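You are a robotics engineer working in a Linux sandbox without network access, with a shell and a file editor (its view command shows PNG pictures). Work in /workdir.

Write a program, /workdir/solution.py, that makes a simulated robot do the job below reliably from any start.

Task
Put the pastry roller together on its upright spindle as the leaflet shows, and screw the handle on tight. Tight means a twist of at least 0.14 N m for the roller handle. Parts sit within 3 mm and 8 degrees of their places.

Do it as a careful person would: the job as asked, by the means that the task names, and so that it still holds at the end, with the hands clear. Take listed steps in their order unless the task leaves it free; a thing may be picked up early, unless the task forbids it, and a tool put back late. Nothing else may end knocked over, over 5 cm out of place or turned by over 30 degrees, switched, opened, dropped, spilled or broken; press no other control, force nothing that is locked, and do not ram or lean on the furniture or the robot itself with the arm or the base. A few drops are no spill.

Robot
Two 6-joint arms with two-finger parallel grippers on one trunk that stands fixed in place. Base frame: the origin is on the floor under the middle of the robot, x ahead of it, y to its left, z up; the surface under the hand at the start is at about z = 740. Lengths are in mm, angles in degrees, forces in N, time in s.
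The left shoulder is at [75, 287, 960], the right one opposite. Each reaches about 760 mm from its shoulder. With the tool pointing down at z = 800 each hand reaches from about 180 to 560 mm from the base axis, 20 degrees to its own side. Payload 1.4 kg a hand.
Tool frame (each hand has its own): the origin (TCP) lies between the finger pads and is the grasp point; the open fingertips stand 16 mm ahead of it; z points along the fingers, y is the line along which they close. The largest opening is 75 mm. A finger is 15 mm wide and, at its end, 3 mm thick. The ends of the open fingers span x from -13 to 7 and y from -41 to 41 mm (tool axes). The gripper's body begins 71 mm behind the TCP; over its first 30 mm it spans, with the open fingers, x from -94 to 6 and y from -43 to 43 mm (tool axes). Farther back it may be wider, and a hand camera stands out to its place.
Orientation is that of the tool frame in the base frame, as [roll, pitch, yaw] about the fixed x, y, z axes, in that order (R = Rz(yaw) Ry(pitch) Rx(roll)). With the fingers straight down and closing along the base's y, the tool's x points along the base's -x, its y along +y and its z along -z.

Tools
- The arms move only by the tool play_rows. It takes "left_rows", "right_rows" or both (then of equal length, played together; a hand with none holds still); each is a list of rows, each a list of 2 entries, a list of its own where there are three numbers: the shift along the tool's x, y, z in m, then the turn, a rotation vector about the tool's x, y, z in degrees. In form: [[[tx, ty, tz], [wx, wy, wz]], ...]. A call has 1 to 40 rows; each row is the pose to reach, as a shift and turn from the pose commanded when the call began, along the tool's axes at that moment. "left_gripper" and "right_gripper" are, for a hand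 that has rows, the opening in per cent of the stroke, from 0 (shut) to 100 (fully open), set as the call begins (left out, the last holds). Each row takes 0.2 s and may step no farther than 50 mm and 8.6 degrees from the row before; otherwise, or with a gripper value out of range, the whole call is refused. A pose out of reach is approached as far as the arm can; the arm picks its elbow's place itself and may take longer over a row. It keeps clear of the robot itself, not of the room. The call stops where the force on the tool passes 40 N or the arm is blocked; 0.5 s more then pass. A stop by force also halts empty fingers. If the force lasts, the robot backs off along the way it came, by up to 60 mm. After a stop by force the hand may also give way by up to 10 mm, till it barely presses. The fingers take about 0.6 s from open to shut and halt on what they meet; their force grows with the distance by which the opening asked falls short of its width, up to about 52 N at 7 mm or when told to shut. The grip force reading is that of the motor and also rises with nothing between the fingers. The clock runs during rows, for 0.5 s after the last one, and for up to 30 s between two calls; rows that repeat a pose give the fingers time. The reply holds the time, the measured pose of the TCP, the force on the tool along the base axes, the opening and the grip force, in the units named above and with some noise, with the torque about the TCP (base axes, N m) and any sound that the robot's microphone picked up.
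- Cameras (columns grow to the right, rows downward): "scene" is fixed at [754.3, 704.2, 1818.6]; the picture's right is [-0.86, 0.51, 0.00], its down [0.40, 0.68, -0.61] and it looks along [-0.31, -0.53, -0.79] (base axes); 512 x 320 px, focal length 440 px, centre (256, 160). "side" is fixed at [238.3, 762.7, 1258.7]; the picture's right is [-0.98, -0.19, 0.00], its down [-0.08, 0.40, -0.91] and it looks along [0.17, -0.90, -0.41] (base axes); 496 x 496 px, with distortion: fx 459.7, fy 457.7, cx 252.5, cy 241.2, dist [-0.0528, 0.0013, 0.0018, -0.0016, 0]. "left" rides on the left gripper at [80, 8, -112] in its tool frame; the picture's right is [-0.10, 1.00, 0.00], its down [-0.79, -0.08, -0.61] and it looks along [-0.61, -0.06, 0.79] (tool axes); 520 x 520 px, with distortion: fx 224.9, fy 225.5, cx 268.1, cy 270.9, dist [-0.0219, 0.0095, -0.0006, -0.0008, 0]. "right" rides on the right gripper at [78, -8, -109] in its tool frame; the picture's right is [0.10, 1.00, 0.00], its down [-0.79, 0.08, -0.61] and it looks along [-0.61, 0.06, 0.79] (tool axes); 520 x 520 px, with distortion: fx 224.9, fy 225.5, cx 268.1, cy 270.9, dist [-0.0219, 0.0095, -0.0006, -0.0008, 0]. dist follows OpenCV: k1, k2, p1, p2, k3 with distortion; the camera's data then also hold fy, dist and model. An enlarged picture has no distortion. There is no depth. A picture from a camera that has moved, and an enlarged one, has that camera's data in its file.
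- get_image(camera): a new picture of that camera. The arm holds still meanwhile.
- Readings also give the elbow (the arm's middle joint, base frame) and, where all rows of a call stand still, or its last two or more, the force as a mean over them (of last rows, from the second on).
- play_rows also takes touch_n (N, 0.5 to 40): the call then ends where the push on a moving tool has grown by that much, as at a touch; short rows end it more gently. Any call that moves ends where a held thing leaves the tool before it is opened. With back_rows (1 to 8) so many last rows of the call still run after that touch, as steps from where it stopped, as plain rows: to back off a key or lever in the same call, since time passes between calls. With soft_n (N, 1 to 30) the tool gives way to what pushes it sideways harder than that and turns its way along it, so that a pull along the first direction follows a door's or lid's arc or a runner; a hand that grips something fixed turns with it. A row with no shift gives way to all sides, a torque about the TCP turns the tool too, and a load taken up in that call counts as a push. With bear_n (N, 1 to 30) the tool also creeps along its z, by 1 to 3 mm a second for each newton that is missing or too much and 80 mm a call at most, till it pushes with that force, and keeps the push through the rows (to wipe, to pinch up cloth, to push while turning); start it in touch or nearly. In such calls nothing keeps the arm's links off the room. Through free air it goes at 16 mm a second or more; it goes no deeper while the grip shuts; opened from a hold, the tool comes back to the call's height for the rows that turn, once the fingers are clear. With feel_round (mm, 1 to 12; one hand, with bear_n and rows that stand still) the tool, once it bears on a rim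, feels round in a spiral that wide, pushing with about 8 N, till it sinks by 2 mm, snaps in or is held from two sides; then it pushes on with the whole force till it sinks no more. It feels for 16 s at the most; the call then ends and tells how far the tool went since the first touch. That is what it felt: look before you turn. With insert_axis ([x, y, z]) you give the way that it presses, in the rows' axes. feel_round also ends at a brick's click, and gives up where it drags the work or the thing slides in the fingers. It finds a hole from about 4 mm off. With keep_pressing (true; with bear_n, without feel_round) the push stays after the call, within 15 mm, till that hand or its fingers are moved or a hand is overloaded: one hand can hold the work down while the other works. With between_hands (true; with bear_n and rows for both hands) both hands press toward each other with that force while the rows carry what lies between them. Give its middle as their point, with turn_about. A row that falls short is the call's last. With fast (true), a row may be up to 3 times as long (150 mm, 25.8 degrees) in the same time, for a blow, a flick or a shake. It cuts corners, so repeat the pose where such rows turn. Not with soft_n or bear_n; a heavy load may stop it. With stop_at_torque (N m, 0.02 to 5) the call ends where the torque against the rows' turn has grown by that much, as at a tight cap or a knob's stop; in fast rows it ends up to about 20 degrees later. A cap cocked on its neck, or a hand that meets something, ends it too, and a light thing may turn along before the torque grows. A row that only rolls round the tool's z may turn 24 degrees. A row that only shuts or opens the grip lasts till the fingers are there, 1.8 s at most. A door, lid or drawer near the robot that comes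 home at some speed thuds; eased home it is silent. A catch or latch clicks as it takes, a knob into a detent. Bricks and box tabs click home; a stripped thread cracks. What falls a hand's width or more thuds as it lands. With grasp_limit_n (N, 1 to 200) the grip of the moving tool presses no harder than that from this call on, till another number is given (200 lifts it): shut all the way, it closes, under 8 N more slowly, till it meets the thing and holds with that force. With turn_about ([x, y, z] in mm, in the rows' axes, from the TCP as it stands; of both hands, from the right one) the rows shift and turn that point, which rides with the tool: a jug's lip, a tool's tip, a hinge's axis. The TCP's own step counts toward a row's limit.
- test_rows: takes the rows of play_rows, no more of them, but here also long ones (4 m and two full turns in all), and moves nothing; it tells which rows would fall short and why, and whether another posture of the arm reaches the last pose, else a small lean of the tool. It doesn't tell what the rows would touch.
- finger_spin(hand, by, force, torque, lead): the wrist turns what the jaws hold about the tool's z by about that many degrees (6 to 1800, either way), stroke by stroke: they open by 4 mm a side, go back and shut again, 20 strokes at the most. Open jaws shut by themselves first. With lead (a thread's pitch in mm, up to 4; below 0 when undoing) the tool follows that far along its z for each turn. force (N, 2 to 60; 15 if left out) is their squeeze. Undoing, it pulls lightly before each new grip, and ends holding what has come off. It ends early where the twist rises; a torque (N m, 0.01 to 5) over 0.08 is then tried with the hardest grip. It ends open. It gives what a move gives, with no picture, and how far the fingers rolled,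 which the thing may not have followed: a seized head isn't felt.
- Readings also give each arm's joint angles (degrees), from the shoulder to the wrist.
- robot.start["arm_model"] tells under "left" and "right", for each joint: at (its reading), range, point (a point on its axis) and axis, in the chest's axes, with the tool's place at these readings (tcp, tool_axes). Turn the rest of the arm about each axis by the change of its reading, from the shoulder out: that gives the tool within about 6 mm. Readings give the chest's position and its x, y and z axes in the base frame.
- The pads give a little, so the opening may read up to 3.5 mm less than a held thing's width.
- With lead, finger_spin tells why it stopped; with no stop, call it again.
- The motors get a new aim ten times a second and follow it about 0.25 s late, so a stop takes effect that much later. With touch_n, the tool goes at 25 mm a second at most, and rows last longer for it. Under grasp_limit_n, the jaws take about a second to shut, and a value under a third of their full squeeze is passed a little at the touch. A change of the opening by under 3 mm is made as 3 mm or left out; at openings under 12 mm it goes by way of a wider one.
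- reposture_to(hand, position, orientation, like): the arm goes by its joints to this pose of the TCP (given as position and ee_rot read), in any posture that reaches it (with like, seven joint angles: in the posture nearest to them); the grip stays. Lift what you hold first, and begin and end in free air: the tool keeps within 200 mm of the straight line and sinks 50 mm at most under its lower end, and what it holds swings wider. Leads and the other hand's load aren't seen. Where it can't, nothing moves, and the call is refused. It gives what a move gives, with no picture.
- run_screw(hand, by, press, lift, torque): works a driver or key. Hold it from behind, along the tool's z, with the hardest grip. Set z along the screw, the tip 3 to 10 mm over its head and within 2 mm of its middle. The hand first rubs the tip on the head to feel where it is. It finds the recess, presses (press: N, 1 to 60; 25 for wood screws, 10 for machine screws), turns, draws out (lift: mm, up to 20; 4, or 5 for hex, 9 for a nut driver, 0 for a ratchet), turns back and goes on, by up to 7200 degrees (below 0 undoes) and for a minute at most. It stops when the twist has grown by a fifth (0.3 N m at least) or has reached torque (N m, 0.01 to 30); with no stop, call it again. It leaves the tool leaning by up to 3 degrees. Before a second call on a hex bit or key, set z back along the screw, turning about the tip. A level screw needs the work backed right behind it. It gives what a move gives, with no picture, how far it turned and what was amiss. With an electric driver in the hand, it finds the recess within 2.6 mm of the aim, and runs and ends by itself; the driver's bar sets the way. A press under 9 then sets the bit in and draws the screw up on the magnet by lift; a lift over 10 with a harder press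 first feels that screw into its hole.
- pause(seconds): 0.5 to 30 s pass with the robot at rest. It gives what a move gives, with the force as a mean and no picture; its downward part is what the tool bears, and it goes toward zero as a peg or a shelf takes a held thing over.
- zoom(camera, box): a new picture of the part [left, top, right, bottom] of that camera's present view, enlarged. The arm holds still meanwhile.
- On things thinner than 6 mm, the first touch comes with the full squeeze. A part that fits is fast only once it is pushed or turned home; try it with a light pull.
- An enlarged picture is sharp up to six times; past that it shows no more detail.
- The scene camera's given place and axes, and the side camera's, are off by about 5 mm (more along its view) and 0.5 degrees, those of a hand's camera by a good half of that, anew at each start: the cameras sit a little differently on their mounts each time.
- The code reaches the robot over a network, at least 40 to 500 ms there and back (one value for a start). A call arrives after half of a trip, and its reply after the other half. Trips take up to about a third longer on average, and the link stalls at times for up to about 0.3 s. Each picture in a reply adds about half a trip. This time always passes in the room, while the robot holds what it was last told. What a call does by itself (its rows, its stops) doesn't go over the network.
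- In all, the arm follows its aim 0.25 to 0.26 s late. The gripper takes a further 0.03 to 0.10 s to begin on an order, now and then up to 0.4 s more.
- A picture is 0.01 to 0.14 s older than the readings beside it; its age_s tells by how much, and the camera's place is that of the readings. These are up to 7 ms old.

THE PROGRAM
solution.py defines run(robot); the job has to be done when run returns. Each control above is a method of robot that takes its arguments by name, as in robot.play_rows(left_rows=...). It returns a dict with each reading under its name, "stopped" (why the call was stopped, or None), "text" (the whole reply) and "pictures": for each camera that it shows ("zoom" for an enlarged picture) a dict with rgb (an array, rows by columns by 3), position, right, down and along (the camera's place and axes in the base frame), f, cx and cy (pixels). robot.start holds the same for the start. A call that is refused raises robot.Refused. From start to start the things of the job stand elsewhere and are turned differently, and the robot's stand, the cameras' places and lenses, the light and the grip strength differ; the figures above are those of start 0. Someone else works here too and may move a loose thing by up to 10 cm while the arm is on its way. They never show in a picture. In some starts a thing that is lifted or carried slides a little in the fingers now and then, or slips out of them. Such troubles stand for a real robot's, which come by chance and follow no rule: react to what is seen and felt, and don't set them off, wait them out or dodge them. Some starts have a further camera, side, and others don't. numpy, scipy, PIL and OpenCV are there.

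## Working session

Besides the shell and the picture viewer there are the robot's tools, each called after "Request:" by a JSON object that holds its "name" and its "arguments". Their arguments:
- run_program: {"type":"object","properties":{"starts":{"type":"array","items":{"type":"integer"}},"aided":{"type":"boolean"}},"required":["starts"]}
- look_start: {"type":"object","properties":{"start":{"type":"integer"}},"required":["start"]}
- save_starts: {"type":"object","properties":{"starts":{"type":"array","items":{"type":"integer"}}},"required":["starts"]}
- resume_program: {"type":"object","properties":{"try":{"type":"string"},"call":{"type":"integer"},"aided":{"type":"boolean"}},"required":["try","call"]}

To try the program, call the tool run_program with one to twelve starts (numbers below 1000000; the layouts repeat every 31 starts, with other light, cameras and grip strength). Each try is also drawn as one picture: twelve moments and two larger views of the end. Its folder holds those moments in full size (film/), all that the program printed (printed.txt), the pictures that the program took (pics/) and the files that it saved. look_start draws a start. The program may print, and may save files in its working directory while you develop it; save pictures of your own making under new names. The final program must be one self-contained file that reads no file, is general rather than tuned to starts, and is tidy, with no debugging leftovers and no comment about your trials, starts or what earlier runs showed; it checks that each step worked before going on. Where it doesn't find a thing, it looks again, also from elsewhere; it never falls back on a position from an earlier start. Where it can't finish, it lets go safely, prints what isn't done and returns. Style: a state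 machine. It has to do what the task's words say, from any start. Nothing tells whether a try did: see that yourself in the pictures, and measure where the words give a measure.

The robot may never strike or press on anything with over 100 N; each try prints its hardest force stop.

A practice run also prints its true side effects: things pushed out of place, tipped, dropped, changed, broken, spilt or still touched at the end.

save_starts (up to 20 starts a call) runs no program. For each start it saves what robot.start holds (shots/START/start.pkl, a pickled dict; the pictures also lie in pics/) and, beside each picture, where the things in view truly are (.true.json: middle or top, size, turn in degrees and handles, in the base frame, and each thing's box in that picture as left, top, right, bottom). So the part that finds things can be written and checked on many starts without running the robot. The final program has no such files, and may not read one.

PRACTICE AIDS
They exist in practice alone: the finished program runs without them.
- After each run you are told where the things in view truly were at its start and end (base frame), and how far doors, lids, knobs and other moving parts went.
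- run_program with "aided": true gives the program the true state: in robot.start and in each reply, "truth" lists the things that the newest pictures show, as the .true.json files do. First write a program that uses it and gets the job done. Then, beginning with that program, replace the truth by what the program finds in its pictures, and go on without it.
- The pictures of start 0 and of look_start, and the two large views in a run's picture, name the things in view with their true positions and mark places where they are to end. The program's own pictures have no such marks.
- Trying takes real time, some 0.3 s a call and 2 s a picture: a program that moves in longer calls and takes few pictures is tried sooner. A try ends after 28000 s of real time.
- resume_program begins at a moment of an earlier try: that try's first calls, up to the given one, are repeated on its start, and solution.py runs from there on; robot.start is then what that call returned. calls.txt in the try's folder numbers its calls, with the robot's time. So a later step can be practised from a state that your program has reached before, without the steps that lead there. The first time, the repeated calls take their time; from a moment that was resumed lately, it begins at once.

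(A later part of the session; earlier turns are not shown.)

```bash
cd /workdir/dev && ls && wc -l src/*.py spy.py && cat src/c_arm.py
```

```text
build.sh
c3.py
camerr.py
col.py
col2.py
common.py
det0.py
dset.py
e1.py
e2.py
ed.py
kp.py
lib0.py
m1.png
m2.png
o1.txt
o2.txt
obs.pkl
p1.py
p2.py
p3.py
p4.py
p5.py
p6.py
p7.py
p8.py
p9.py
poseerr.pkl
q1.py
q2.py
q3.py
q4.py
q5.py
rebuild.py
show.py
snaps.py
sol.py
sol_old.py
spy.py
src
src_v3
src_v4
src_v5
stat1.py
stat2.py
t10.py
t11.py
t12.py
t13.py
t14.py
t15.py
t16.py
t17.py
t18.py
t19.py
t20.py
t21.py
t22.py
t23.py
t24.py
t25.py
t26.py
t27.py
t28.py
t29.py
t3.py
t30.py
t31.py
t32.py
t33.py
t34.py
t35.py
t36.py
t37.py
t38.py
t39.py
t4.py
t40.py
t41.py
t42.py
t43.py
t44.py
t45.py
t46.py
t47.py
t48.py
t49.py
t5.py
t50.py
t51.py
t52.py
t53.py
t54.py
t55.py
t6.py
t60.py
t61.py
t62.py
t63.py
t64.py
t65.py
t66.py
t7.py
t8.py
t9.py
t_ik.py
  165 src/a_geom.py
  213 src/b_view.py
  220 src/b_zoom.py
  188 src/c_arm.py
  160 src/d_survey.py
  196 src/e_room.py
  204 src/f_plan.py
  548 src/g_job.py
  144 spy.py
 2038 total
# ---------------------------------------------------------------------------- the arms

# A joint's aim less its reading, while the joint turns back and while it turns forth.
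TRAILING = np.array([[-0.36, -1.9, -1.1, -1.25, -1.1, -0.75], [0.3, 1.3, 1.05, 1.05, 1.1, 0.75]])
MIDWAY = np.array([5.0, 45.0, 80.0, 55.0, 90.0, 5.0])  # a posture in the middle of the arm's reach


class Setback(Exception):
    """A step did not work out; the message says what was seen or felt."""


class Arm:
    """An arm with its calibration, and moves that allow for the friction in its joints."""

    def __init__(self, robot, name):
        self.robot, self.name, self.side = robot, name, 1 if name == "left" else -1
        self.offsets = np.zeros(6)  # zero errors of the joints
        self.shift = np.zeros(3)    # from the arm's given place to its true one
        self.trim = np.zeros(3)     # what adds to that shift near the thing that is being taken
        self.mount = np.zeros(3)    # from the camera's given place to its true one, tool axes
        self.lag, self.forth = TRAILING.copy(), np.zeros(6, int)
        self.lens = self.wood = self.partner = None
        self.tip = None             # where this arm has seen the spindle's tip
        self.restart(robot.start)

    def note(self, reply):
        axes = Rotation.from_euler("xyz", reply[self.name + "_ee_rot"], degrees=True).as_matrix()
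        self.read = np.array(reply[self.name + "_position"], float), axes
        self.q = inverse(self.side, self.read)[0]
        self.gap = reply[self.name + "_finger_gap"]
        self.twist = reply[self.name + "_ft_torque"][2]
        self.reply = reply

    def restart(self, reply, known=False):
        """Take the measured pose for the commanded one, as the robot does after a stop."""
        self.note(reply)
        self.aim, self.aim_known = self.read, known

    def set_errors(self, errors):
        """Calibrate by the six joints' zero errors and the TCP's error in the middle of its reach."""
        self.offsets = errors[:6]
        self.shift = errors[6:] + forward(self.side, MIDWAY)[0] - forward(self.side, MIDWAY + errors[:6])[0]

    def pose_at(self, q):
        point, axes = forward(self.side, q + self.offsets)
        return point + self.shift + self.trim, axes

    @property
    def pose(self):
        return self.pose_at(self.q)

    def reconcile(self, thing, seen):
        """Share a thing's miss out between the arm's trim and the thing's place, whose height is known."""
        share = (thing.point - seen) * [0.6, 0.6, 1]
        self.trim, thing.point = self.trim + share, seen + share

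    def bearing(self, point):
        return heading(point - arm_root(self.side))

    def posture(self, pose):
        """The joint readings that put the tool truly at a pose, and how far the arm could stretch on."""
        q, stretch = inverse(self.side, (pose[0] - self.shift - self.trim, pose[1]), 1.0)
        return q - self.offsets, stretch

    def joints_for(self, pose, spare=3.0, slack=2.0):
        """The posture for a pose, or None unless the joints keep spare degrees and the arm some slack."""
        q, stretch = self.posture(pose)
        inside = np.all(q > RANGES[:, 0] + spare) and np.all(q < RANGES[:, 1] - spare)
        return q if inside and stretch > slack else None

    def line(self, goal, step, start=None):
        """The joint path along the straight way to a pose."""
        return self.path(between(start or self.pose, goal, step, max(step / 4, 1.0)))

    def path(self, poses):
        path = [self.joints_for(pose, 1.5, -6.0) for pose in poses]
        if any(q is None for q in path):
            raise Setback(f"the {self.name} arm can't reach that way")
        return path

    def play(self, aims, **options):
        """Command a run of poses, and say whether all were played."""
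        steps = [step for a, b in zip([self.aim] + aims, aims) for step in between(a, b, 45.0, 8.0)]
        for first in range(0, len(steps), 40):
            point, axes = self.aim
            rows = [[((p - point) @ axes / 1000).tolist(), turn_vector(axes.T @ r).tolist()]
                    for p, r in steps[first:first + 40]]
            order = {self.name + "_rows": rows}
            moving = np.abs(rows).max() > 1e-6
            if moving and self.aim_known and "fall short" in self.robot.test_rows(**order)["text"]:
                raise Setback(f"the {self.name} arm would fall short of a pose")
            reply = self.robot.play_rows(**order, **options)
            self.note(reply)
            self.aim = steps[first + len(rows) - 1]
            # A row that falls short ends the call too, but only the reply's text says so.
            if (reply["stopped"] or moving and "out of reach" in reply["text"]
                    or np.linalg.norm(self.aim[0] - self.read[0]) > 45):
                self.restart(reply, "now the measured one" in (reply["stopped"] or ""))
                self.partner.restart(reply)
                return False
        return True

    def aim_for(self, q):
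        """The pose to command for some joint aims, with the elbow kept from going straight."""
        return forward(self.side, np.r_[q[:2], max(q[2], ELBOW_BEND + 5), q[3:]])

    def follow(self, path, free=False, **options):
        """Go along a joint path, each joint led by as much as it trails; say whether it got there.

        A move through free air also shows by how much the joints trail at present.
        """
        aims, last, run = [], self.q, np.zeros(6)
        lag = inverse(self.side, self.aim)[0] - self.q  # a joint that stays put keeps its aim
        for q in path:
            turning = abs(q - last) > 0.02
            forth = np.where(turning, q > last, self.forth).astype(int)
            lag = np.where(turning | (not self.aim_known), self.lag[forth, range(6)], lag)
            if not aims:
                aims.append(self.aim_for(last + lag))
            aims.append(self.aim_for(q + lag))
            run = np.where(forth == self.forth, run, 0) + abs(q - last)
            last, self.forth = q, forth
        done = self.play(aims + [aims[-1]] * min(len(path), 2), **options)
        if done and free and self.aim_known:
            self.lag[self.forth, range(6)] += 0.8 * np.clip(last - self.q, -1, 1) * (run > 1.2)
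        return done

    def move(self, path, **options):
        """Follow a path that should be free."""
        if not self.follow(path, free=True, **options):
            raise Setback(f"the {self.name} arm was held up: "
                          f"{self.reply['stopped'] or 'a pose was out of its reach'}")

    def shift_by(self, shift, step, **options):
        return self.follow(self.line((self.pose[0] + shift, self.pose[1]), step), **options)

    def nudge(self, pose, local, within):
        """Creep up on a nearby pose till a point of the tool is plumb over its place there.

        Each joint only turns on the way that it last went, in which friction has no slack.
        """
        def error(q):
            point, axes = self.pose_at(q)
            return np.r_[point - pose[0] + (axes - pose[1]) @ local,
                         turn_vector(axes @ pose[1].T)] * [1, 1, 0.2, 0.3, 0.3, 0.1]

        for _ in range(4):
            off, ways = error(self.q), np.diag(2.0 * self.forth - 1)
            slopes = np.array([error(self.q + way) - off for way in ways]).T
            steps = nnls(np.r_[slopes, 0.5 * np.eye(6)], np.r_[-off, np.zeros(6)])[0]
            if np.linalg.norm(off[:2]) < within or np.linalg.norm((slopes @ steps)[:2]) < within / 2:
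                break
            self.follow([self.q + steps @ ways])
        return np.linalg.norm(error(self.q)[:2])

    def reset_aim(self, q):
        """Command a posture outright, so that the aim is known again."""
        aim = forward(self.side, q)
        self.robot.reposture_to(
            hand=self.name, position=aim[0].tolist(), like=list(self.reply[self.name + "_joint angles"]),
            orientation=Rotation.from_matrix(aim[1]).as_euler("xyz", degrees=True).tolist())
        self.note(self.robot.pause(seconds=0.8))
        self.aim, self.aim_known = aim, True

    def grip(self, gap, **options):
        """Set the fingers to an opening, with the arm at rest."""
        opening = {self.name + "_gripper": float(np.clip(gap / 0.75, 0, 100))}
        for _ in range(2):
            if self.play([self.aim] * 6, **opening, **options):
                break

    def look(self):
        """A wide picture from the hand's camera."""
        view = View(self.robot.get_image(camera=self.name)["pictures"][self.name], self, self.wood)
        self.lens = copy(view)
        return view

    def zoom(self, points, margin):
        """An enlarged picture that shows some points with a margin round them."""
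        self.lens.ride(self.q)
        pixels = self.lens.pixels(points)
        margin *= self.lens.focal[0] / ((np.array(points) - self.lens.origin) @ self.lens.axes[:, 2]).min()
        half = np.clip(np.ptp(pixels, axis=0).max() / 2 + margin, 44, 255)
        middle = np.clip((pixels.min(axis=0) + pixels.max(axis=0)) / 2, half, self.lens.size - half)
        reply = self.robot.zoom(camera=self.name, box=np.r_[middle - half, middle + half].tolist())
        return View(reply["pictures"]["zoom"], self, self.wood)
```

```bash
cd /workdir/dev && cat src/a_geom.py src/e_room.py src/f_plan.py
```

```text
"""Assemble the pastry roller on its upright spindle and screw its handle tight.

Lengths are in mm, angles in degrees and forces in N.  A pose is a pair (point, axes).
"""
from copy import copy
from dataclasses import dataclass, field
from functools import lru_cache, partial
from itertools import combinations, product

import cv2
import numpy as np
from scipy import ndimage
from scipy.optimize import least_squares, linear_sum_assignment, nnls
from scipy.spatial.transform import Rotation

# ---------------------------------------------------------------------------- the job

TABLE = 740.0
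UP = np.array([0.0, 0.0, 1.0])


@dataclass(frozen=True)
class Kind:
    """A sort of part: the colour by which it is told, its size, and its radius without teeth."""
    name: str
    colour: str
    radius: float
    height: float
    hub: float = None


CRIMPER = Kind("crimping wheel", "brass", 26.0, 12.0, 13.1)
SPIKED = Kind("spiked wheel", "pale", 26.0, 12.0, 18.1)
LONG = Kind("long spacer", "blue", 11.0, 18.0, 11.0)
SHORT = Kind("short spacer", "red", 11.0, 10.0, 11.0)
COLLAR = Kind("end collar", "pale", 13.0, 9.0, 13.0)
HANDLE = Kind("roller handle", "orange", 15.0, 75.0)
PLATE = Kind("spindle plate", "navy", 60.0, 8.0)

# The leaflet's order on the spindle, from the bottom up.
LEAFLET = (CRIMPER, LONG, SPIKED, SHORT, SPIKED, SHORT, SPIKED, LONG, CRIMPER, COLLAR, HANDLE)

SEAT = TABLE + 83.0       # where the first wheel rests
SHOULDER = TABLE + 208.0  # where the plain shaft ends and its thread begins
TIP = TABLE + 218.0
SHAFT_RADIUS, FERRULE_RADIUS = 5.0, 13.94

FINGERTIP = np.array([7.0, 0.0, 16.0])  # midway between the fingers' near corners, tool axes
LENS = np.array([80.0, 0.0, -111.0])    # about where the hand's camera is


def top_of(stack):
    """The height to which some parts reach on the spindle; each beds a little into the one below."""
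    return SEAT + sum(kind.height - 0.08 for kind in stack)


# ---------------------------------------------------------------------------- geometry


def unit(v):
    return np.asarray(v, float) / np.linalg.norm(v, axis=-1, keepdims=True)


def turn(vector):
    """The rotation matrix of a rotation vector."""
    return cv2.Rodrigues(np.radians(np.asarray(vector, float)))[0]


def turn_vector(matrix):
    return Rotation.from_matrix(matrix).as_rotvec(degrees=True)


def turn_between(a, b):
    """The least rotation that takes direction a to direction b."""
    axis = np.cross(a, b)
    size = np.linalg.norm(axis)
    return turn(axis / max(size, 1e-9) * np.degrees(np.arctan2(size, np.dot(a, b))))


def angle_between(a, b):
    return np.degrees(np.arccos(np.clip(np.dot(unit(a), unit(b)), -1, 1)))


def heading(v):
    return np.degrees(np.arctan2(v[1], v[0]))


def level_direction(yaw):
    return np.array([np.cos(np.radians(yaw)), np.sin(np.radians(yaw)), 0.0])


def wrap(angle, period=360.0):
    return (angle + period / 2) % period - period / 2


def flat_distance(a, b):
    return np.linalg.norm(np.asarray(a)[..., :2] - np.asarray(b)[..., :2], axis=-1)


def hand_axes(yaw, lean):
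    """Tool axes with the fingers leaning from the plumb line toward yaw and closing level."""
    return turn([0, 0, yaw]) @ turn([0, 180 - lean, 0])


def between(a, b, step=30.0, swing=6.0):
    """Poses along the straight way from pose a to pose b, without a itself."""
    shift, spin = b[0] - a[0], turn_vector(b[1] @ a[1].T)
    n = int(max(1, np.ceil(np.linalg.norm(shift) / step), np.ceil(np.linalg.norm(spin) / swing)))
    return [(a[0] + shift * k / n, turn(spin * k / n) @ a[1]) for k in range(1, n + 1)]


# ---------------------------------------------------------------------------- the arm's build

UPPER_ARM, FOREARM, WRIST_LINK = 264.0, 252.25, 74.0
SHOULDER_OUT, ELBOW_BEND = 20.0, 13.76
WRIST = np.array([-44.1, 0.0, -166.3])  # where the last two axes cross, in the tool frame
RANGES = np.array([[-148, 173], [-88, 118], [2, 175], [-88, 88], [2, 178], [-118, 118]], float)


def arm_root(side):
    """The first joint's axis at shoulder height; side is 1 for left and -1 for right."""
    return np.array([60.0, 300.0 * side, 960.0])


def arm_chain(side, q):
    """Shoulder, elbow and both wrist points, and the tool's axes, for joint angles q."""
    swing = turn([0, 0, -side * q[0]])
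    slope = np.radians([90, q[1], q[1] + q[2] - ELBOW_BEND, q[1] + q[2] + q[3]])
    links = np.c_[np.sin(slope), np.zeros(4), np.cos(slope)]
    links *= np.array([SHOULDER_OUT, UPPER_ARM, FOREARM, WRIST_LINK])[:, None]
    axes = (swing @ turn([0, np.degrees(slope[3]), 0]) @ turn([side * (90 - q[4]), 0, 0])
            @ turn([0, 0, -side * q[5]]))
    return arm_root(side) + np.cumsum(links, axis=0) @ swing.T, axes


def forward(side, q):
    points, axes = arm_chain(side, q)
    return points[3] - axes @ WRIST, axes


def inverse(side, pose, reserve=0.0):
    """Joint angles for a pose, and by how much the arm could still stretch there.

    The angles stop short of the pose if that would leave less than a reserve.
    """
    wrist = pose[0] + pose[1] @ WRIST - arm_root(side)
    swing = heading(wrist)
    axes = turn([0, 0, -swing]) @ pose[1]
    pitch = np.arctan2(axes[0, 2], axes[2, 2]) % (2 * np.pi)
    splay = -np.degrees(np.arcsin(np.clip(axes[1, 2], -1, 1)))
    roll = heading((turn([-splay, 0, 0]) @ turn([0, -np.degrees(pitch), 0]) @ axes)[:, 0])
    out = np.hypot(wrist[0], wrist[1]) - SHOULDER_OUT - WRIST_LINK * np.sin(pitch)
    rise = wrist[2] - WRIST_LINK * np.cos(pitch)
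    slack = UPPER_ARM + FOREARM - np.hypot(out, rise)
    span = UPPER_ARM + FOREARM - max(slack, reserve)
    fold = np.arccos(np.clip((span ** 2 - UPPER_ARM ** 2 - FOREARM ** 2)
                             / (2 * UPPER_ARM * FOREARM), -1, 1))
    lift = np.arctan2(out, rise) - np.arctan2(FOREARM * np.sin(fold),
                                              UPPER_ARM + FOREARM * np.cos(fold))
    lift, fold, pitch = np.degrees([lift, fold, pitch])
    q = [-side * swing, lift, fold + ELBOW_BEND, pitch - lift - fold - ELBOW_BEND,
         90 - side * splay, -side * roll]
    return np.array(q), slack


# ---------------------------------------------------------------------------- room to move

FINGER = ((16, -5, 3), (8, -12, 4.5), (-2, -22, 6.5), (-12, -30, 9), (-25, -42, 14),
          (-39, -54, 20), (-52, -82, 25))  # sections: z, farthest x, thickness
PARKED = np.array([-4.0, -28.0, 100.0, 78.0, 90.0, 0.0])
PLATFORM_FRONT, PLATFORM_LOW, PLATFORM_TOP = 162.0, 790.0, 865.0  # the slab on which the arms stand


@lru_cache(maxsize=None)
def hand_balls(side, gap):
    """Balls (x, y, z, radius) in the tool frame that cover the hand."""
    balls = [(x, way * (gap / 2 + out), z, 0 if z > -20 else 4)
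             for z, far, thickness in FINGER for x in np.linspace(7, far, 3 + (far < -50) * 2)
             for way in (1, -1) for out in (0, thickness)]
    balls += [(x, y, -75, 16) for x in np.linspace(-82, -7, 5) for y in np.linspace(-32, 32, 4)]
    balls += [(-44, 0, z, 34) for z in range(-100, -201, -25)]
    balls += [(x, 5 * side, -121, 8) for x in range(0, 80, 15)]  # the camera's stalk
    balls += [(87 + 0.79 * a + 0.61 * b, 7 * side + y, -121 + 0.61 * a - 0.79 * b, 6)
              for a, b, y in product((-7, 7), repeat=3)]
    return np.array(balls)


def placed(balls, pose):
    return np.c_[pose[0] + balls[:, :3] @ pose[1].T, balls[:, 3]]


def arm_balls(arm, q, gap, load=np.zeros((0, 4))):
    """Balls in the base frame that cover an arm, its hand and the balls of its load."""
    balls = placed(np.r_[hand_balls(arm.side, round(gap)), load], arm.pose_at(q))
    shoulder, elbow, wrist, cuff = arm_chain(arm.side, q + arm.offsets)[0] + arm.shift
    outward = unit(np.cross(cuff - wrist, level_direction(-arm.side * q[0] + 90)))
    links = np.r_[np.linspace(shoulder, elbow, 4), np.linspace(elbow, wrist, 8),
                  np.linspace(wrist, cuff, 3), [cuff + 55 * outward]]
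    return np.r_[balls, np.c_[links, np.full(len(links), 38.0)]]


def off_platform(balls):
    """The least gap from balls to the robot's own platform."""
    x, _, z, radii = balls.T
    gaps = np.hypot(np.maximum(x - PLATFORM_FRONT, 0), z - np.clip(z, PLATFORM_LOW, PLATFORM_TOP))
    return (gaps - radii).min()


def off_robot(arm, q, gap, balls):
    """The gap to the platform from an arm's balls, and from where the robot takes that hand to be."""
    return off_platform(np.r_[balls, placed(hand_balls(arm.side, round(gap)), forward(arm.side, q))])


def way_up(point):
    """The shift for each mm of rise from a point on the table, which slants off the platform."""
    return UP + [np.clip((PLATFORM_FRONT + 50 - point[0]) / 40, 0, 1), 0, 0]


def apart(balls, others):
    """The least gap between the larger balls of two sets."""
    a, b = balls[balls[:, 3] > 5], others[others[:, 3] > 5]
    return (np.linalg.norm(a[:, None, :3] - b[:, :3], axis=-1) - a[:, 3:] - b[:, 3]).min()


def signed_distance(mask):
    return ndimage.distance_transform_edt(~mask) - ndimage.distance_transform_edt(mask)


class Bench:
    """What stands on the table, and how much room it leaves."""
    CELL, CORNER, CELLS = 4.0, np.array([100.0, -700.0]), (220, 350)
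    CLUTTER_HEIGHT = 45.0

    def __init__(self):
        self.plate, self.things, self.stack = None, [], []
        self.bare = np.zeros(self.CELLS, bool)
        self.clutter = self.backdrop = np.zeros(self.CELLS)
        cells = np.moveaxis(np.indices(self.CELLS), 0, -1) * self.CELL + self.CORNER
        self.grid = np.dstack([cells, np.full(self.CELLS, TABLE)])

    @property
    def top(self):
        return top_of(self.stack)

    def on_spindle(self, z):
        return np.r_[self.plate.point[:2], z]

    def with_only(self, things):
        bench = copy(self)
        bench.things = things
        return bench

    def chart(self, views):
        """Chart as clutter all that is neither bare table nor a known thing.

        Clutter well behind the spindle, such as the leaflet, is taken to rise steeply.
        """
        for view in views:
            self.bare |= view.look_up(view.mask("wood"), self.grid)
        for thing in self.things + [self.plate]:
            self.bare |= distance_to(thing, self.grid) < 22
        clutter = ndimage.binary_opening(~self.bare, np.ones((3, 3)))
        self.clutter = signed_distance(clutter) * self.CELL
        behind = ndimage.binary_opening(clutter & (self.grid[..., 0] > self.plate.point[0] + 130),
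                                        np.ones((10, 10)))
        self.backdrop = signed_distance(behind) * self.CELL

    def charted(self, chart, points):
        cells = np.round((points[..., :2] - self.CORNER) / self.CELL)
        cells = np.clip(cells, 0, np.array(self.CELLS) - 1).astype(int)
        return chart[cells[..., 0], cells[..., 1]]

    def room(self, balls, but=None):
        """The least gap from balls to the spindle, the clutter and all things but one."""
        points, height = balls[:, :3], balls[:, 2] - TABLE
        gaps = [np.maximum(self.charted(self.clutter, points), height - self.CLUTTER_HEIGHT),
                0.93 * self.charted(self.backdrop, points) + 0.37 * height]
        gaps += [distance_to(thing, points) for thing in self.things + [self.plate] if thing is not but]
        aside = flat_distance(points, self.plate.point)
        gaps += [np.hypot(np.maximum(aside - radius, 0), np.maximum(points[:, 2] - z, 0)) - 4
                 for radius, z in ((26.0 if self.stack else 21.0, self.top), (SHAFT_RADIUS, TIP))]
        return (np.min(gaps, axis=0) - balls[:, 3]).min()

    def recognise(self, view, near):
        """For the known things round a point that a close view shows, how they show there."""
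        seen = [thing for thing in take_stock([view], self.plate)[1]
                if flat_distance(thing.point, near) < 170]
        moved = np.array([[min(flat_distance(a.point, b.point), 130) if a.kind is b.kind else 130
                           for b in self.things] for a in seen]).reshape(len(seen), len(self.things))
        return {self.things[j]: seen[i] for i, j in zip(*linear_sum_assignment(moved)) if moved[i, j] < 130}


def clearance(bench, arm, q, gap, other, load=np.zeros((0, 4))):
    """The room that an arm has in a posture, with the balls of the other arm given."""
    balls = arm_balls(arm, q, gap, load)
    return min(bench.room(balls), (balls[:, 2] - balls[:, 3]).min() - TABLE - 12,
               off_robot(arm, q, gap, balls) - 4, apart(balls, other) - 30)


def sweep(a, b):
    """A measure, in degrees, of how far the arm moves between postures."""
    return np.max(abs(b - a) * [1, 1, 1, 0.7, 0.6, 0.5], axis=-1)


def joint_path(stops, step=3.0):
    path = []
    for a, b in zip(stops, stops[1:]):
        count = int(np.ceil(sweep(a, b) / step + 1e-6))
        path += [a + (b - a) * (k + 1) / count for k in range(count)]
    return path


def find_stops(start, goal, free):
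    """Postures from start to goal with free ways between them, by growing a tree from each end."""
    chance = np.random.default_rng(0)
    trees = [[start]], [[goal]]
    for attempt in range(1200):
        grown_tree, other = trees if attempt % 2 else trees[::-1]
        branch = grown_tree[chance.integers(len(grown_tree))]
        if attempt:
            step = chance.normal([0, -0.8, 0, 0.2, 0, 0], [0.5, 0.8, 1, 1, 0.4, 0.4])
            q = np.clip(branch[-1] + step * chance.choice([4, 10, 20]), *(RANGES + [5, -5]).T)
            if q[0] < min(start[0], goal[0], 0) or not free(branch[-1], q):
                continue
            branch = branch + [q]
            grown_tree.append(branch)
        nearest = min(other, key=lambda stops: sweep(stops[-1], branch[-1]))
        if free(branch[-1], nearest[-1]):
            stops = branch + nearest[::-1]
            return stops if attempt % 2 else stops[::-1]
    return None


def route(arm, goal, room_at):
    """A joint path to a posture that keeps clear of everything, slower where room is scarce."""
    ends = np.array([arm.q, goal])
    at_ends = np.array([room_at(q) for q in ends])

    def free(a, b):
        share = 0.0
        while share < 1:
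            q = a + (b - a) * share
            spare = room_at(q) - min(20.0, *(at_ends - 4 + 0.6 * sweep(ends, q)))
            if spare < 0:
                return False
            share += max(spare / 14, 1.0) / max(sweep(a, b), 1.0)
        return True

    stops = find_stops(arm.q, goal, free) if at_ends[1] > 0 else None
    if stops is None:
        raise Setback(f"the {arm.name} arm finds no clear way")
    stops, path = [arm.q] + joint_path(stops, 6.0), [arm.q]
    while len(stops) > 1:  # cut the corners
        far = next(k for k in range(len(stops) - 1, 0, -1) if k == 1 or free(stops[0], stops[k]))
        path, stops = path + joint_path([stops[0], stops[far]], 3.0), stops[far:]
    pace = np.clip(np.array([room_at(q) for q in path[1:]]) / 13, 1.2, 3.5)
    time = np.r_[0, np.cumsum(sweep(np.array(path[:-1]), np.array(path[1:])) / pace)]
    rows = np.linspace(0, time[-1], int(time[-1]) + 2)[1:]
    return list(np.array([np.interp(rows, time, joint) for joint in np.array(path).T]).T)


# ---------------------------------------------------------------------------- planning grasps

HOVER = 50.0  # how high the fingertips stand over a thing before they go down to it
STAND_OFF = 58.0  # how far the open hand draws back from the spindle
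LEANS = (*range(-35, 46, 5), 48, 51, 53)  # beyond these the hand would meet the table


@dataclass
class Hold:
    """A thing in the fingers: its middle, its axis and its upward side as it lay, in tool axes."""
    kind: Kind
    point: np.ndarray
    axis: np.ndarray
    lay: np.ndarray

    @classmethod
    def of(cls, thing, pose):
        """The hold that comes of shutting the fingers, which centre the thing and square a handle."""
        point, axes = pose
        axis = unit(thing.axis @ axes * [1, thing.kind is not HANDLE, 1])
        return cls(thing.kind, (thing.point - point) @ axes * [1, 0, 1], axis, UP @ axes)

    @property
    def up(self):
        """The side that points up on the spindle; a handle's steel end goes down."""
        return -self.axis if self.kind is HANDLE else self.axis

    @property
    def balls(self):
        if self.kind is HANDLE:
            return np.c_[self.point + np.outer(np.linspace(-26, 26, 5), self.axis), np.full(5, 16)]
        return np.c_[self.point + self.kind.radius * np.array(
            [np.cross(self.axis, way) for way in np.r_[np.eye(3), -np.eye(3)]]), np.full(6, 5)]

    def thing(self, pose):
        return Thing(self.kind, pose[0] + pose[1] @ self.point, pose[1] @ self.axis)

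    def foot(self, pose):
        """The middle of the face that meets the spindle first."""
        return pose[0] + pose[1] @ (self.point - self.up * self.kind.height / 2)

    def pose(self, middle, yaw, up):
        """The pose of a hand heading toward yaw that holds the thing there with a side up."""
        axes = hand_axes(yaw, np.degrees(np.arctan2(-up[0], -up[2])))
        axes = turn_between(axes @ up, UP) @ axes
        return middle - axes @ self.point, axes

    def standing(self, foot, yaw):
        return self.pose(foot + self.kind.height / 2 * UP, yaw, self.up)


@dataclass
class Grasp:
    """A way to take a thing; yaw is the hand's heading at the spindle, if it can go straight there."""
    arm: Arm
    thing: Thing
    axes: np.ndarray
    gap: float
    askew: float = 0.0
    yaw: float = None

    def resembles(self, other):
        return (self.arm is other.arm and flat_distance(self.thing.point, other.thing.point) < 15
                and np.linalg.norm(turn_vector(self.axes @ other.axes.T)) < 20)

    def square_up(self):
        """Turn about the plumb line so that the fingers close square to a handle."""
        across = np.cross(UP, self.thing.axis)
        self.axes = turn(wrap(heading(across) - heading(self.axes[:, 1]) + self.askew, 180) * UP) @ self.axes

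    def pose(self, above=0.0):
        """The tool's pose with its lowest corner so high above the table."""
        corners = np.array(list(product((7, -5), (-self.gap / 2, self.gap / 2), (16,)))) @ self.axes.T
        z, rise = TABLE - corners[:, 2].min(), above * way_up(self.thing.point)
        if self.thing.kind is HANDLE:
            middle = self.thing.point - 6 * self.thing.axis
            return middle + (z - middle[2]) / self.axes[2, 2] * self.axes[:, 2] + rise, self.axes
        lean = np.degrees(np.arctan2(-self.axes[2, 0], -self.axes[2, 2]))
        ahead = unit(np.cross(self.axes[:, 1], UP)) * (5.5 - 0.11 * lean)
        return np.r_[(self.thing.point - ahead - self.axes @ FINGERTIP)[:2], z] + rise, self.axes


def grasps_of(arm, thing):
    """Ways to set the fingers round a thing, each with what it costs in awkwardness."""
    width = 2 * thing.kind.radius
    bearing = arm.bearing(thing.point)
    for spare in (24, 13):
        gap, cost = min(width + spare, 75.0), (24 - spare) * 0.8
        if thing.kind is HANDLE:
            for end, lean, roll, askew in product((1, -1), LEANS, (0, 15, -15, 28, -28),
                                                  (0, 20, -20)):
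                axes = turn(roll * thing.axis) @ hand_axes(heading(-end * thing.axis) + askew, lean)
                yield (cost + 0.5 * abs(lean + 12) + 2 * abs(roll) + 3 * abs(askew),
                       Grasp(arm, thing, axes, min(gap + abs(askew) / 2, 75.0), askew))
        else:
            for lean, swing in product(LEANS, range(-105, 106, 15)):
                yield (cost + 0.5 * abs(lean - 25) + 4 * max(lean - 45, 0) + 0.12 * abs(swing),
                       Grasp(arm, thing, hand_axes(bearing + swing, lean), gap))


def room_to_see(thing, pose):
    """By how much the hand's camera sees a thing past the edge of the robot's platform."""
    ray = np.linspace(pose[0] + pose[1] @ LENS, thing.point - [thing.kind.radius, 0, 0], 25)
    return off_platform(np.c_[ray, np.zeros(len(ray))]) - 1


def room_for(bench, grasp, spare=5.0):
    """The least room, to other things and to the end of the arm's reach, on the way down to a grasp."""
    arm, gaps = grasp.arm, []
    for pose in map(grasp.pose, (0.0, 20.0, HOVER)):
        q = arm.joints_for(pose, spare, -4.0)
        if q is None:
            return -np.inf
        balls = arm_balls(arm, q, grasp.gap)
        outward = (arm.side * balls[:, 1] + balls[:, 3]).max()
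        if ((balls[:, 2] - balls[:, 3] < TABLE + 3)[balls[:, 3] > 5].any()
                or outward > max(375, arm.side * grasp.thing.point[1] + 130)):
            return -np.inf
        gaps += [bench.room(balls, grasp.thing), off_robot(arm, q, grasp.gap, balls) - 12,
                 room_to_see(grasp.thing, pose), arm.posture(pose)[1] + 2]
    return min(gaps)


def can_stand(bench, arm, hold, yaw, heights, spare=6.0, back=0.0):
    """Whether an arm can hold a part on the spindle, with its foot at each of some heights."""
    feet = [bench.on_spindle(z) - back * level_direction(yaw) for z in heights]
    qs = [arm.joints_for(hold.standing(foot, yaw), spare, 22.0) for foot in feet]
    return (all(q is not None for q in qs)
            and clearance(bench, arm, qs[0], 50, arm_balls(arm.partner, PARKED, 75)) > 12)


def half_stroke(bench, arm, hold):
    """How far to each side of its bearing an arm can swing round with the handle."""
    bearing = arm.bearing(bench.plate.point)
    return next((swing for swing in (60, 55, 50, 45, 40) if all(
        can_stand(bench, arm, hold, bearing + way * swing, [SHOULDER], 10.0) for way in (1, -1))), None)


def yaw_at_spindle(bench, arm, hold):
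    """A heading with which an arm can put what it holds on the spindle; None if there is none."""
    bearing = arm.bearing(bench.plate.point)
    if hold.kind is HANDLE:
        fits = (can_stand(bench, arm, hold, bearing, [TIP + 45, SHOULDER]) and half_stroke(bench, arm, hold)
                and can_stand(bench, arm, hold, bearing, [SHOULDER + 10], back=STAND_OFF))
        return bearing if fits else None
    return next((bearing + swing for swing in (0, 15, -15)
                 if can_stand(bench, arm, hold, bearing + swing, [TIP + 45, TIP - 90])), None)


def plan_grasp(bench, arms, things, failed):
    """The best way to take one of some things, unlike the grasps that have failed.

    It is one that leads straight to the spindle if possible.
    """
    options = [(cost + 0.04 * abs(flat_distance(thing.point, arm_root(arm.side)) - 400)
                + 45 * sum(grasp.resembles(other) for other in failed), grasp)
               for arm in arms for thing in things for cost, grasp in grasps_of(arm, thing)]
    best, least, yaws = None, np.inf, {}
    for cost, grasp in sorted(options, key=lambda option: option[0]):
        if cost >= least:
            break
        room = room_for(bench, grasp)
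        if room < 1.0:
            continue
        hold = Hold.of(grasp.thing, grasp.pose())
        key = grasp.arm.name, *np.round(hold.up, 2)
        if key not in yaws:
            yaws[key] = yaw_at_spindle(bench, grasp.arm, hold) if abs(hold.up[1]) < 0.1 else None
        grasp.yaw = yaws[key]
        cost += 3 * max(12 - room, 0) + (60 if grasp.yaw is None else 0)
        if cost < least:
            best, least = grasp, cost
    return best


def in_the_way(bench, arms, things, failed):
    """The loose neighbours that leave no room for the best way to take one of some things."""
    grasp = plan_grasp(bench.with_only([]), arms, things, failed)
    return [other for other in bench.things if grasp and room_for(bench.with_only([other]), grasp) < 1]


def plan_spot(bench, arm, hold):
    """A pose in which to lay a held thing down where it is easier to take."""
    height = 13.0 if hold.kind is HANDLE else hold.kind.height / 2
    spots = bench.grid[::5, ::5].reshape(-1, 3) + height * UP
    room = np.min([bench.charted(bench.clutter, spots), distance_to(bench.plate, spots) - 25]
                  + [distance_to(thing, spots) for thing in bench.things], axis=0)
    room -= 38 if hold.kind is HANDLE else hold.kind.radius
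    costs = (abs(flat_distance(spots, arm_root(arm.side)) - 390) + 2 * np.maximum(330 - spots[:, 0], 0)
             + 3 * np.maximum(45 - room, 0) + np.maximum(arm.side * spots[:, 1] - 230, 0)
             + 0.15 * flat_distance(spots, arm.pose[0]) + 1000 * (room < 12))
    options = []
    for k, swing in product(np.argsort(costs)[:150], range(-150, 151, 30)):
        bearing = arm.bearing(spots[k])
        pose = hold.pose(spots[k], bearing + swing, hold.lay)
        amiss = wrap(heading(pose[1] @ -hold.axis) - bearing) if hold.kind is HANDLE else swing
        options.append((costs[k] + abs(amiss), pose))
    for cost, pose in sorted(options, key=lambda option: option[0]):
        gap = min(2 * hold.kind.radius + 20, 75.0)
        if cost < 1000 and room_for(bench, Grasp(arm, hold.thing(pose), pose[1], gap)) > 8:
            return pose
    raise Setback(f"there is no free spot for the {hold.kind.name}")
```

```bash
cd /workdir/dev && sed -n 1,290p src/g_job.py
```

```text
# ---------------------------------------------------------------------------- the state machine

# Where the left hand looks from (the right one mirrors it): place, heading and lean.
OUTLOOKS = (((300, 160, 1025), -10, 5), ((450, 230, 1025), -45, 16), ((470, 70, 1025), -10, 24),
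            ((350, 90, 1025), -85, 18), ((340, 190, 1025), -122, 14), ((260, 230, 900), -25, 8))
STEPS_ALLOWED, SETBACKS_ALLOWED = 600, 24
AIMS = (0, 1, -1, 0, 2, -2, 1, -1, 3, -3)  # steps along the line of sight, in which a picture tells least
ENTERED, SEATED = 8.5, 3.6                 # gaps from collar to handle: on the thread, and screwed home
TIGHT = 0.14 * 1.4                         # N m, with a margin for the readings


@dataclass
class Visit:
    """What is known of one part's stay at the spindle."""
    arm: Arm
    hold: Hold
    yaw: float                                  # the hand's heading there
    tip: np.ndarray                             # where this arm sees the spindle's tip
    misses: int = 0                             # how often the part has missed the tip
    returns: int = 0                            # how often the hand has come back to look for it
    stroke: float = 0.0                         # how far to each side the hand swings with the handle
    tops: dict = field(default_factory=dict)    # the collar's top, as seen from angles along that swing
    twists: list = field(default_factory=list)  # the torque read along each stroke
    squeeze: float = 10.0                       # the grip for turning it


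class Job:
    """Each state is a method that does one step, checks it and returns the next state."""

    def __init__(self, robot):
        self.robot, self.bench = robot, Bench()
        left, right = Arm(robot, "left"), Arm(robot, "right")
        self.arms = [left, right]
        left.partner, right.partner = right, left
        self.arm, self.grasp, self.hold = left, None, None
        self.visit = None            # the last visit to the spindle, till its part is seen in place
        self.failed, self.setbacks = [], 0

    def run(self):
        state = self.calibrate
        for _ in range(STEPS_ALLOWED):
            try:
                state = state()
            except Exception as setback:  # whatever went wrong, the hand must get clear
                print(f"Setback: {setback}.")
                self.setbacks += 1
                state = self.recover
            if state is None:
                return
            if self.setbacks > SETBACKS_ALLOWED:
                break
        self.give_up()

    # ------------------------------------------------------------------------ shared moves

    @property
    def missing(self):
        return LEAFLET[len(self.bench.stack):]

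    @property
    def wanted(self):
        return self.missing[0] if self.missing else HANDLE

    def way_to(self, goal):
        """A path for the working arm through free air to a posture."""
        arm = self.arm
        other = arm_balls(arm.partner, arm.partner.q, arm.partner.gap)
        load = self.hold.balls if self.hold else np.zeros((0, 4))

        def room_at(q):
            return clearance(self.bench, arm, q, arm.gap, other, load)

        if not arm.aim_known and room_at(arm.q) > 25 and inverse(arm.side, arm.read)[1] > 30:
            arm.reset_aim(arm.q)
        return route(arm, goal, room_at)

    def travel(self, pose):
        self.arm.move(self.way_to(self.arm.path([pose])[0]))

    def park(self):
        self.arm.trim = np.zeros(3)
        self.arm.move(self.way_to(PARKED))

    def use(self, arm):
        if arm is not self.arm:
            self.park()
            self.arm = arm

    def settle(self, pose):
        """Come down on a pose from above, so that the joints' slack always lies the same way."""
        arm, high = self.arm, (pose[0] + 22 * UP, pose[1])
        above = arm.path([high])[0]
        aside = above + [1.3, 0, 0, 0, 2, -2]
        arm.move(self.way_to(aside) + joint_path([aside, above], 0.6) + arm.line(pose, 4.5, high))

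    def check_grip(self):
        width = 2 * self.hold.kind.radius
        if not 0.62 * width < self.arm.gap < width + 2:
            raise Setback(f"the fingers stand {self.arm.gap} mm apart and hold no {self.hold.kind.name}")

    def let_go(self):
        self.arm.grip(2 * self.hold.kind.radius + 24)
        self.hold = None

    def lift(self):
        self.arm.shift_by((HOVER + 5) * way_up(self.arm.pose[0]), 6.0, free=True)
        self.arm.trim = np.zeros(3)

    def draw_back(self):
        if not self.missing:
            self.arm.move(self.swing(0, 7.5))
        backward = unit(np.cross(UP, self.arm.pose[1][:, 1]))
        self.arm.shift_by(STAND_OFF * backward + 8 * UP, 8.0, free=True)

    # ------------------------------------------------------------------------ looking round

    def outlooks(self, arm):
        """Poses to look at the table from; after each setback they lie somewhat elsewhere."""
        way = level_direction(137.0 * self.setbacks) * min(self.setbacks, 1)
        poses = [((point + 25 * way) * [1, arm.side, 1], hand_axes((yaw + 18 * way[1]) * arm.side, lean))
                 for point, yaw, lean in OUTLOOKS]
        return [q for q in map(arm.joints_for, poses)
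                if q is not None and off_robot(arm, q, 75, arm_balls(arm, q, 75)) > 20]

    def overviews(self):
        return [View(self.robot.get_image(camera=name)["pictures"][name])
                for name in ("scene", "side") if name in self.robot.start["pictures"]]

    def calibrate(self):
        """Look at the table from several places, to learn the arms' errors and find the parts."""
        for arm in self.arms:
            arm.reset_aim(PARKED)
            arm.grip(75)
        views = self.overviews()
        for arm in self.arms:
            arm.mount, fits = np.zeros(3), []
            for q in self.outlooks(arm):
                arm.move(joint_path([arm.q, q]))
                views.append(arm.look())
                if max(fits, default=(0,))[0] < 0.75:
                    tips = arm.pose[0] + (FINGERTIP + [[0, 38, 0], [0, -38, 0]]) @ arm.pose[1].T
                    shift, strength = fit_fingers(arm.zoom(tips, 16), arm.pose, arm.gap)
                    fits.append((strength, *(-shift @ arm.pose[1])))
            arm.mount = np.array(max(fits)[1:])
            arm.wood = np.median([view.wood for view in views if view.arm is arm], axis=0)
            arm.move(joint_path([arm.q, PARKED]))
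        calibrate(self.arms, views)
        self.bench.plate, self.bench.things = take_stock(views)
        if self.bench.plate is None:
            raise Setback("the spindle's plate was not found")
        self.bench.chart(views)
        return self.choose

    def survey(self):
        """Look over the table again, with both hands, for what still lies there."""
        views = []
        for arm in self.arm, self.arm.partner:
            self.use(arm)
            for q in self.outlooks(arm):
                arm.move(self.way_to(q))
                views.append(arm.look())
        self.bench.things = take_stock(views + self.overviews(), self.bench.plate)[1]
        self.bench.chart(views)
        found = sum(thing.kind is self.wanted for thing in self.bench.things)
        if self.visit and self.visit.returns < 2 and found < self.missing.count(self.wanted):
            return self.revisit
        return self.choose

    # ------------------------------------------------------------------------ fetching a part

    def choose(self):
        """Pick a part of the wanted kind and a way to take it, or else a neighbour that is in the way."""
        bench, kind, self.grasp = self.bench, self.wanted, None
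        things = sorted((thing for thing in bench.things if thing.kind is kind), key=lambda thing: sum(
            flat_distance(thing.point, grasp.thing.point) < 15 for grasp in self.failed))
        things = things[:self.missing.count(kind)]
        if not things:
            raise Setback(f"no {kind.name} was found")
        self.grasp = plan_grasp(bench, self.arms, things, self.failed)
        if self.grasp is None:
            neighbours = in_the_way(bench, self.arms, things, self.failed)
            self.grasp = plan_grasp(bench, self.arms, neighbours, self.failed)
            if self.grasp is None:
                raise Setback(f"no way was found to take the {kind.name}")
            self.grasp.yaw = None
        self.use(self.grasp.arm)
        return self.approach

    def approach(self):
        """Go over the thing and see just where it and its neighbours lie."""
        arm, grasp, thing = self.arm, self.grasp, self.grasp.thing
        arm.grip(grasp.gap, grasp_limit_n=200)
        self.travel(grasp.pose(HOVER))
        view = arm.look()
        seen = self.bench.recognise(view, thing.point).get(thing, thing)
        ray = unit(seen.point - view.origin)
        nearest = view.origin + ray * ((thing.point - view.origin) @ ray)
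        stayed = np.linalg.norm(nearest - thing.point) < 16
        if stayed:
            thing.axis = seen.axis
            arm.reconcile(thing, nearest)
            self.measure(thing, 11)
            view.ride(arm.q)
        for known, seen in self.bench.recognise(view, thing.point).items():
            if known is not thing or not stayed:
                known.point, known.axis = seen.point, seen.axis
        if thing.kind is HANDLE:
            grasp.square_up()
        if stayed and room_for(self.bench, grasp, 3.5) > -1:
            return self.take
        self.failed.append(grasp)
        if len(self.failed) % 4 == 0:
            raise Setback(f"the {thing.kind.name} can't be taken as planned")
        return self.choose

    def measure(self, thing, reach):
        """Fit a thing on the table in a close look, which also tells the table's height."""
        size = 36 if thing.kind is HANDLE else min(thing.kind.radius, 19)
        view = self.arm.zoom([thing.point], size + reach + 3)
        point, axis, strength = best_fit(view, thing.kind, thing.point, thing.axis, reach, UP)
        if strength < FAINT:
            raise Setback(f"the {thing.kind.name} does not show where it was seen")
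        self.arm.reconcile(thing, point)
        if thing.kind is HANDLE:
            thing.axis = unit(axis * [1, 1, 0])

    def take(self):
        """Go down round the thing till the fingertips touch the table, shut them and lift it."""
        arm, grasp, thing = self.arm, self.grasp, self.grasp.thing
        bias = np.zeros(3)
        for leeway in 0.0, 0.7, 1.4, 2.1:
            above = grasp.pose(30.0)[0] - bias, grasp.axes
            self.settle(above)
            arm.nudge(above, FINGERTIP, 1.2)
            arm.shift_by((grasp.pose(-2.0)[0] - arm.pose[0])[2] * way_up(thing.point), 3.0)
            bias += np.clip(arm.pose[0] - grasp.pose()[0], -6, 6) * [0.7, 0.7, 0]
            self.measure(thing, 6)
            miss = arm.pose[0] - grasp.pose()[0]
            ahead = miss @ unit(np.cross(grasp.axes[:, 1], UP))
            if max(abs(ahead) - 5 if thing.kind is HANDLE else abs(ahead + 0.7) - 2.8, miss[2] - 4) < leeway:
                break
        else:
            raise Setback(f"the fingers did not come down round the {thing.kind.name}")
        self.hold = Hold.of(thing, arm.pose)
        arm.grip(0)
        self.bench.things.remove(thing)
        self.check_grip()
        self.lift()
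        self.check_grip()
        if grasp.yaw is None:
            return self.lay_aside
        self.visit = Visit(arm, self.hold, grasp.yaw, self.expected_tip)
        return self.align

    def lay_aside(self):
        """Lay the held thing where it can be taken in a way that suits the spindle."""
        arm, hold = self.arm, self.hold
        point, axes = plan_spot(self.bench, arm, hold)
        self.travel((point + HOVER * UP, axes))
        self.check_grip()
        arm.follow(arm.line((point + 12 * UP, axes), 6.0))
        arm.follow(arm.line((point - 3 * UP, axes), 2.0))
        thing, height = hold.thing(arm.pose), hold.thing((point, axes)).point[2]
        axis = unit(thing.axis * [1, 1, 0]) if thing.kind is HANDLE else UP
        self.bench.things.insert(0, Thing(thing.kind, np.r_[thing.point[:2], height], axis))
        self.let_go()
        self.visit = None
        self.lift()
        return self.choose

    # ------------------------------------------------------------------------ putting a part on the spindle

    @property
    def expected_tip(self):
        return self.bench.on_spindle(TIP) if self.arm.tip is None else self.arm.tip

    def sight(self):
        """Fit the held part and the spindle's tip in one close look."""
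        arm, hold, visit = self.arm, self.hold, self.visit
        part, axes, handle = hold.thing(arm.pose), arm.pose[1], hold.kind is HANDLE
        top, low, reach = (25, 14, 12) if handle else (4, 24, 8)
        if arm.tip is None:
            reach = 16
        view = arm.zoom([part.point + top * UP, visit.tip - low * UP], 12 + reach)
        point, axis, strength = best_fit(view, hold.kind, part.point, part.axis, 5, axes[:, 1],
                                         axes @ hold.lay)
        if strength < FAINT:
            raise Setback(f"the {hold.kind.name} does not show in the fingers")
        if not handle and np.linalg.norm(weigh_depth(view, point, part.point, 0) - part.point) < 2.5:
            point = weigh_depth(view, point, part.point, 0.25)  # it has not slid since it was taken
```

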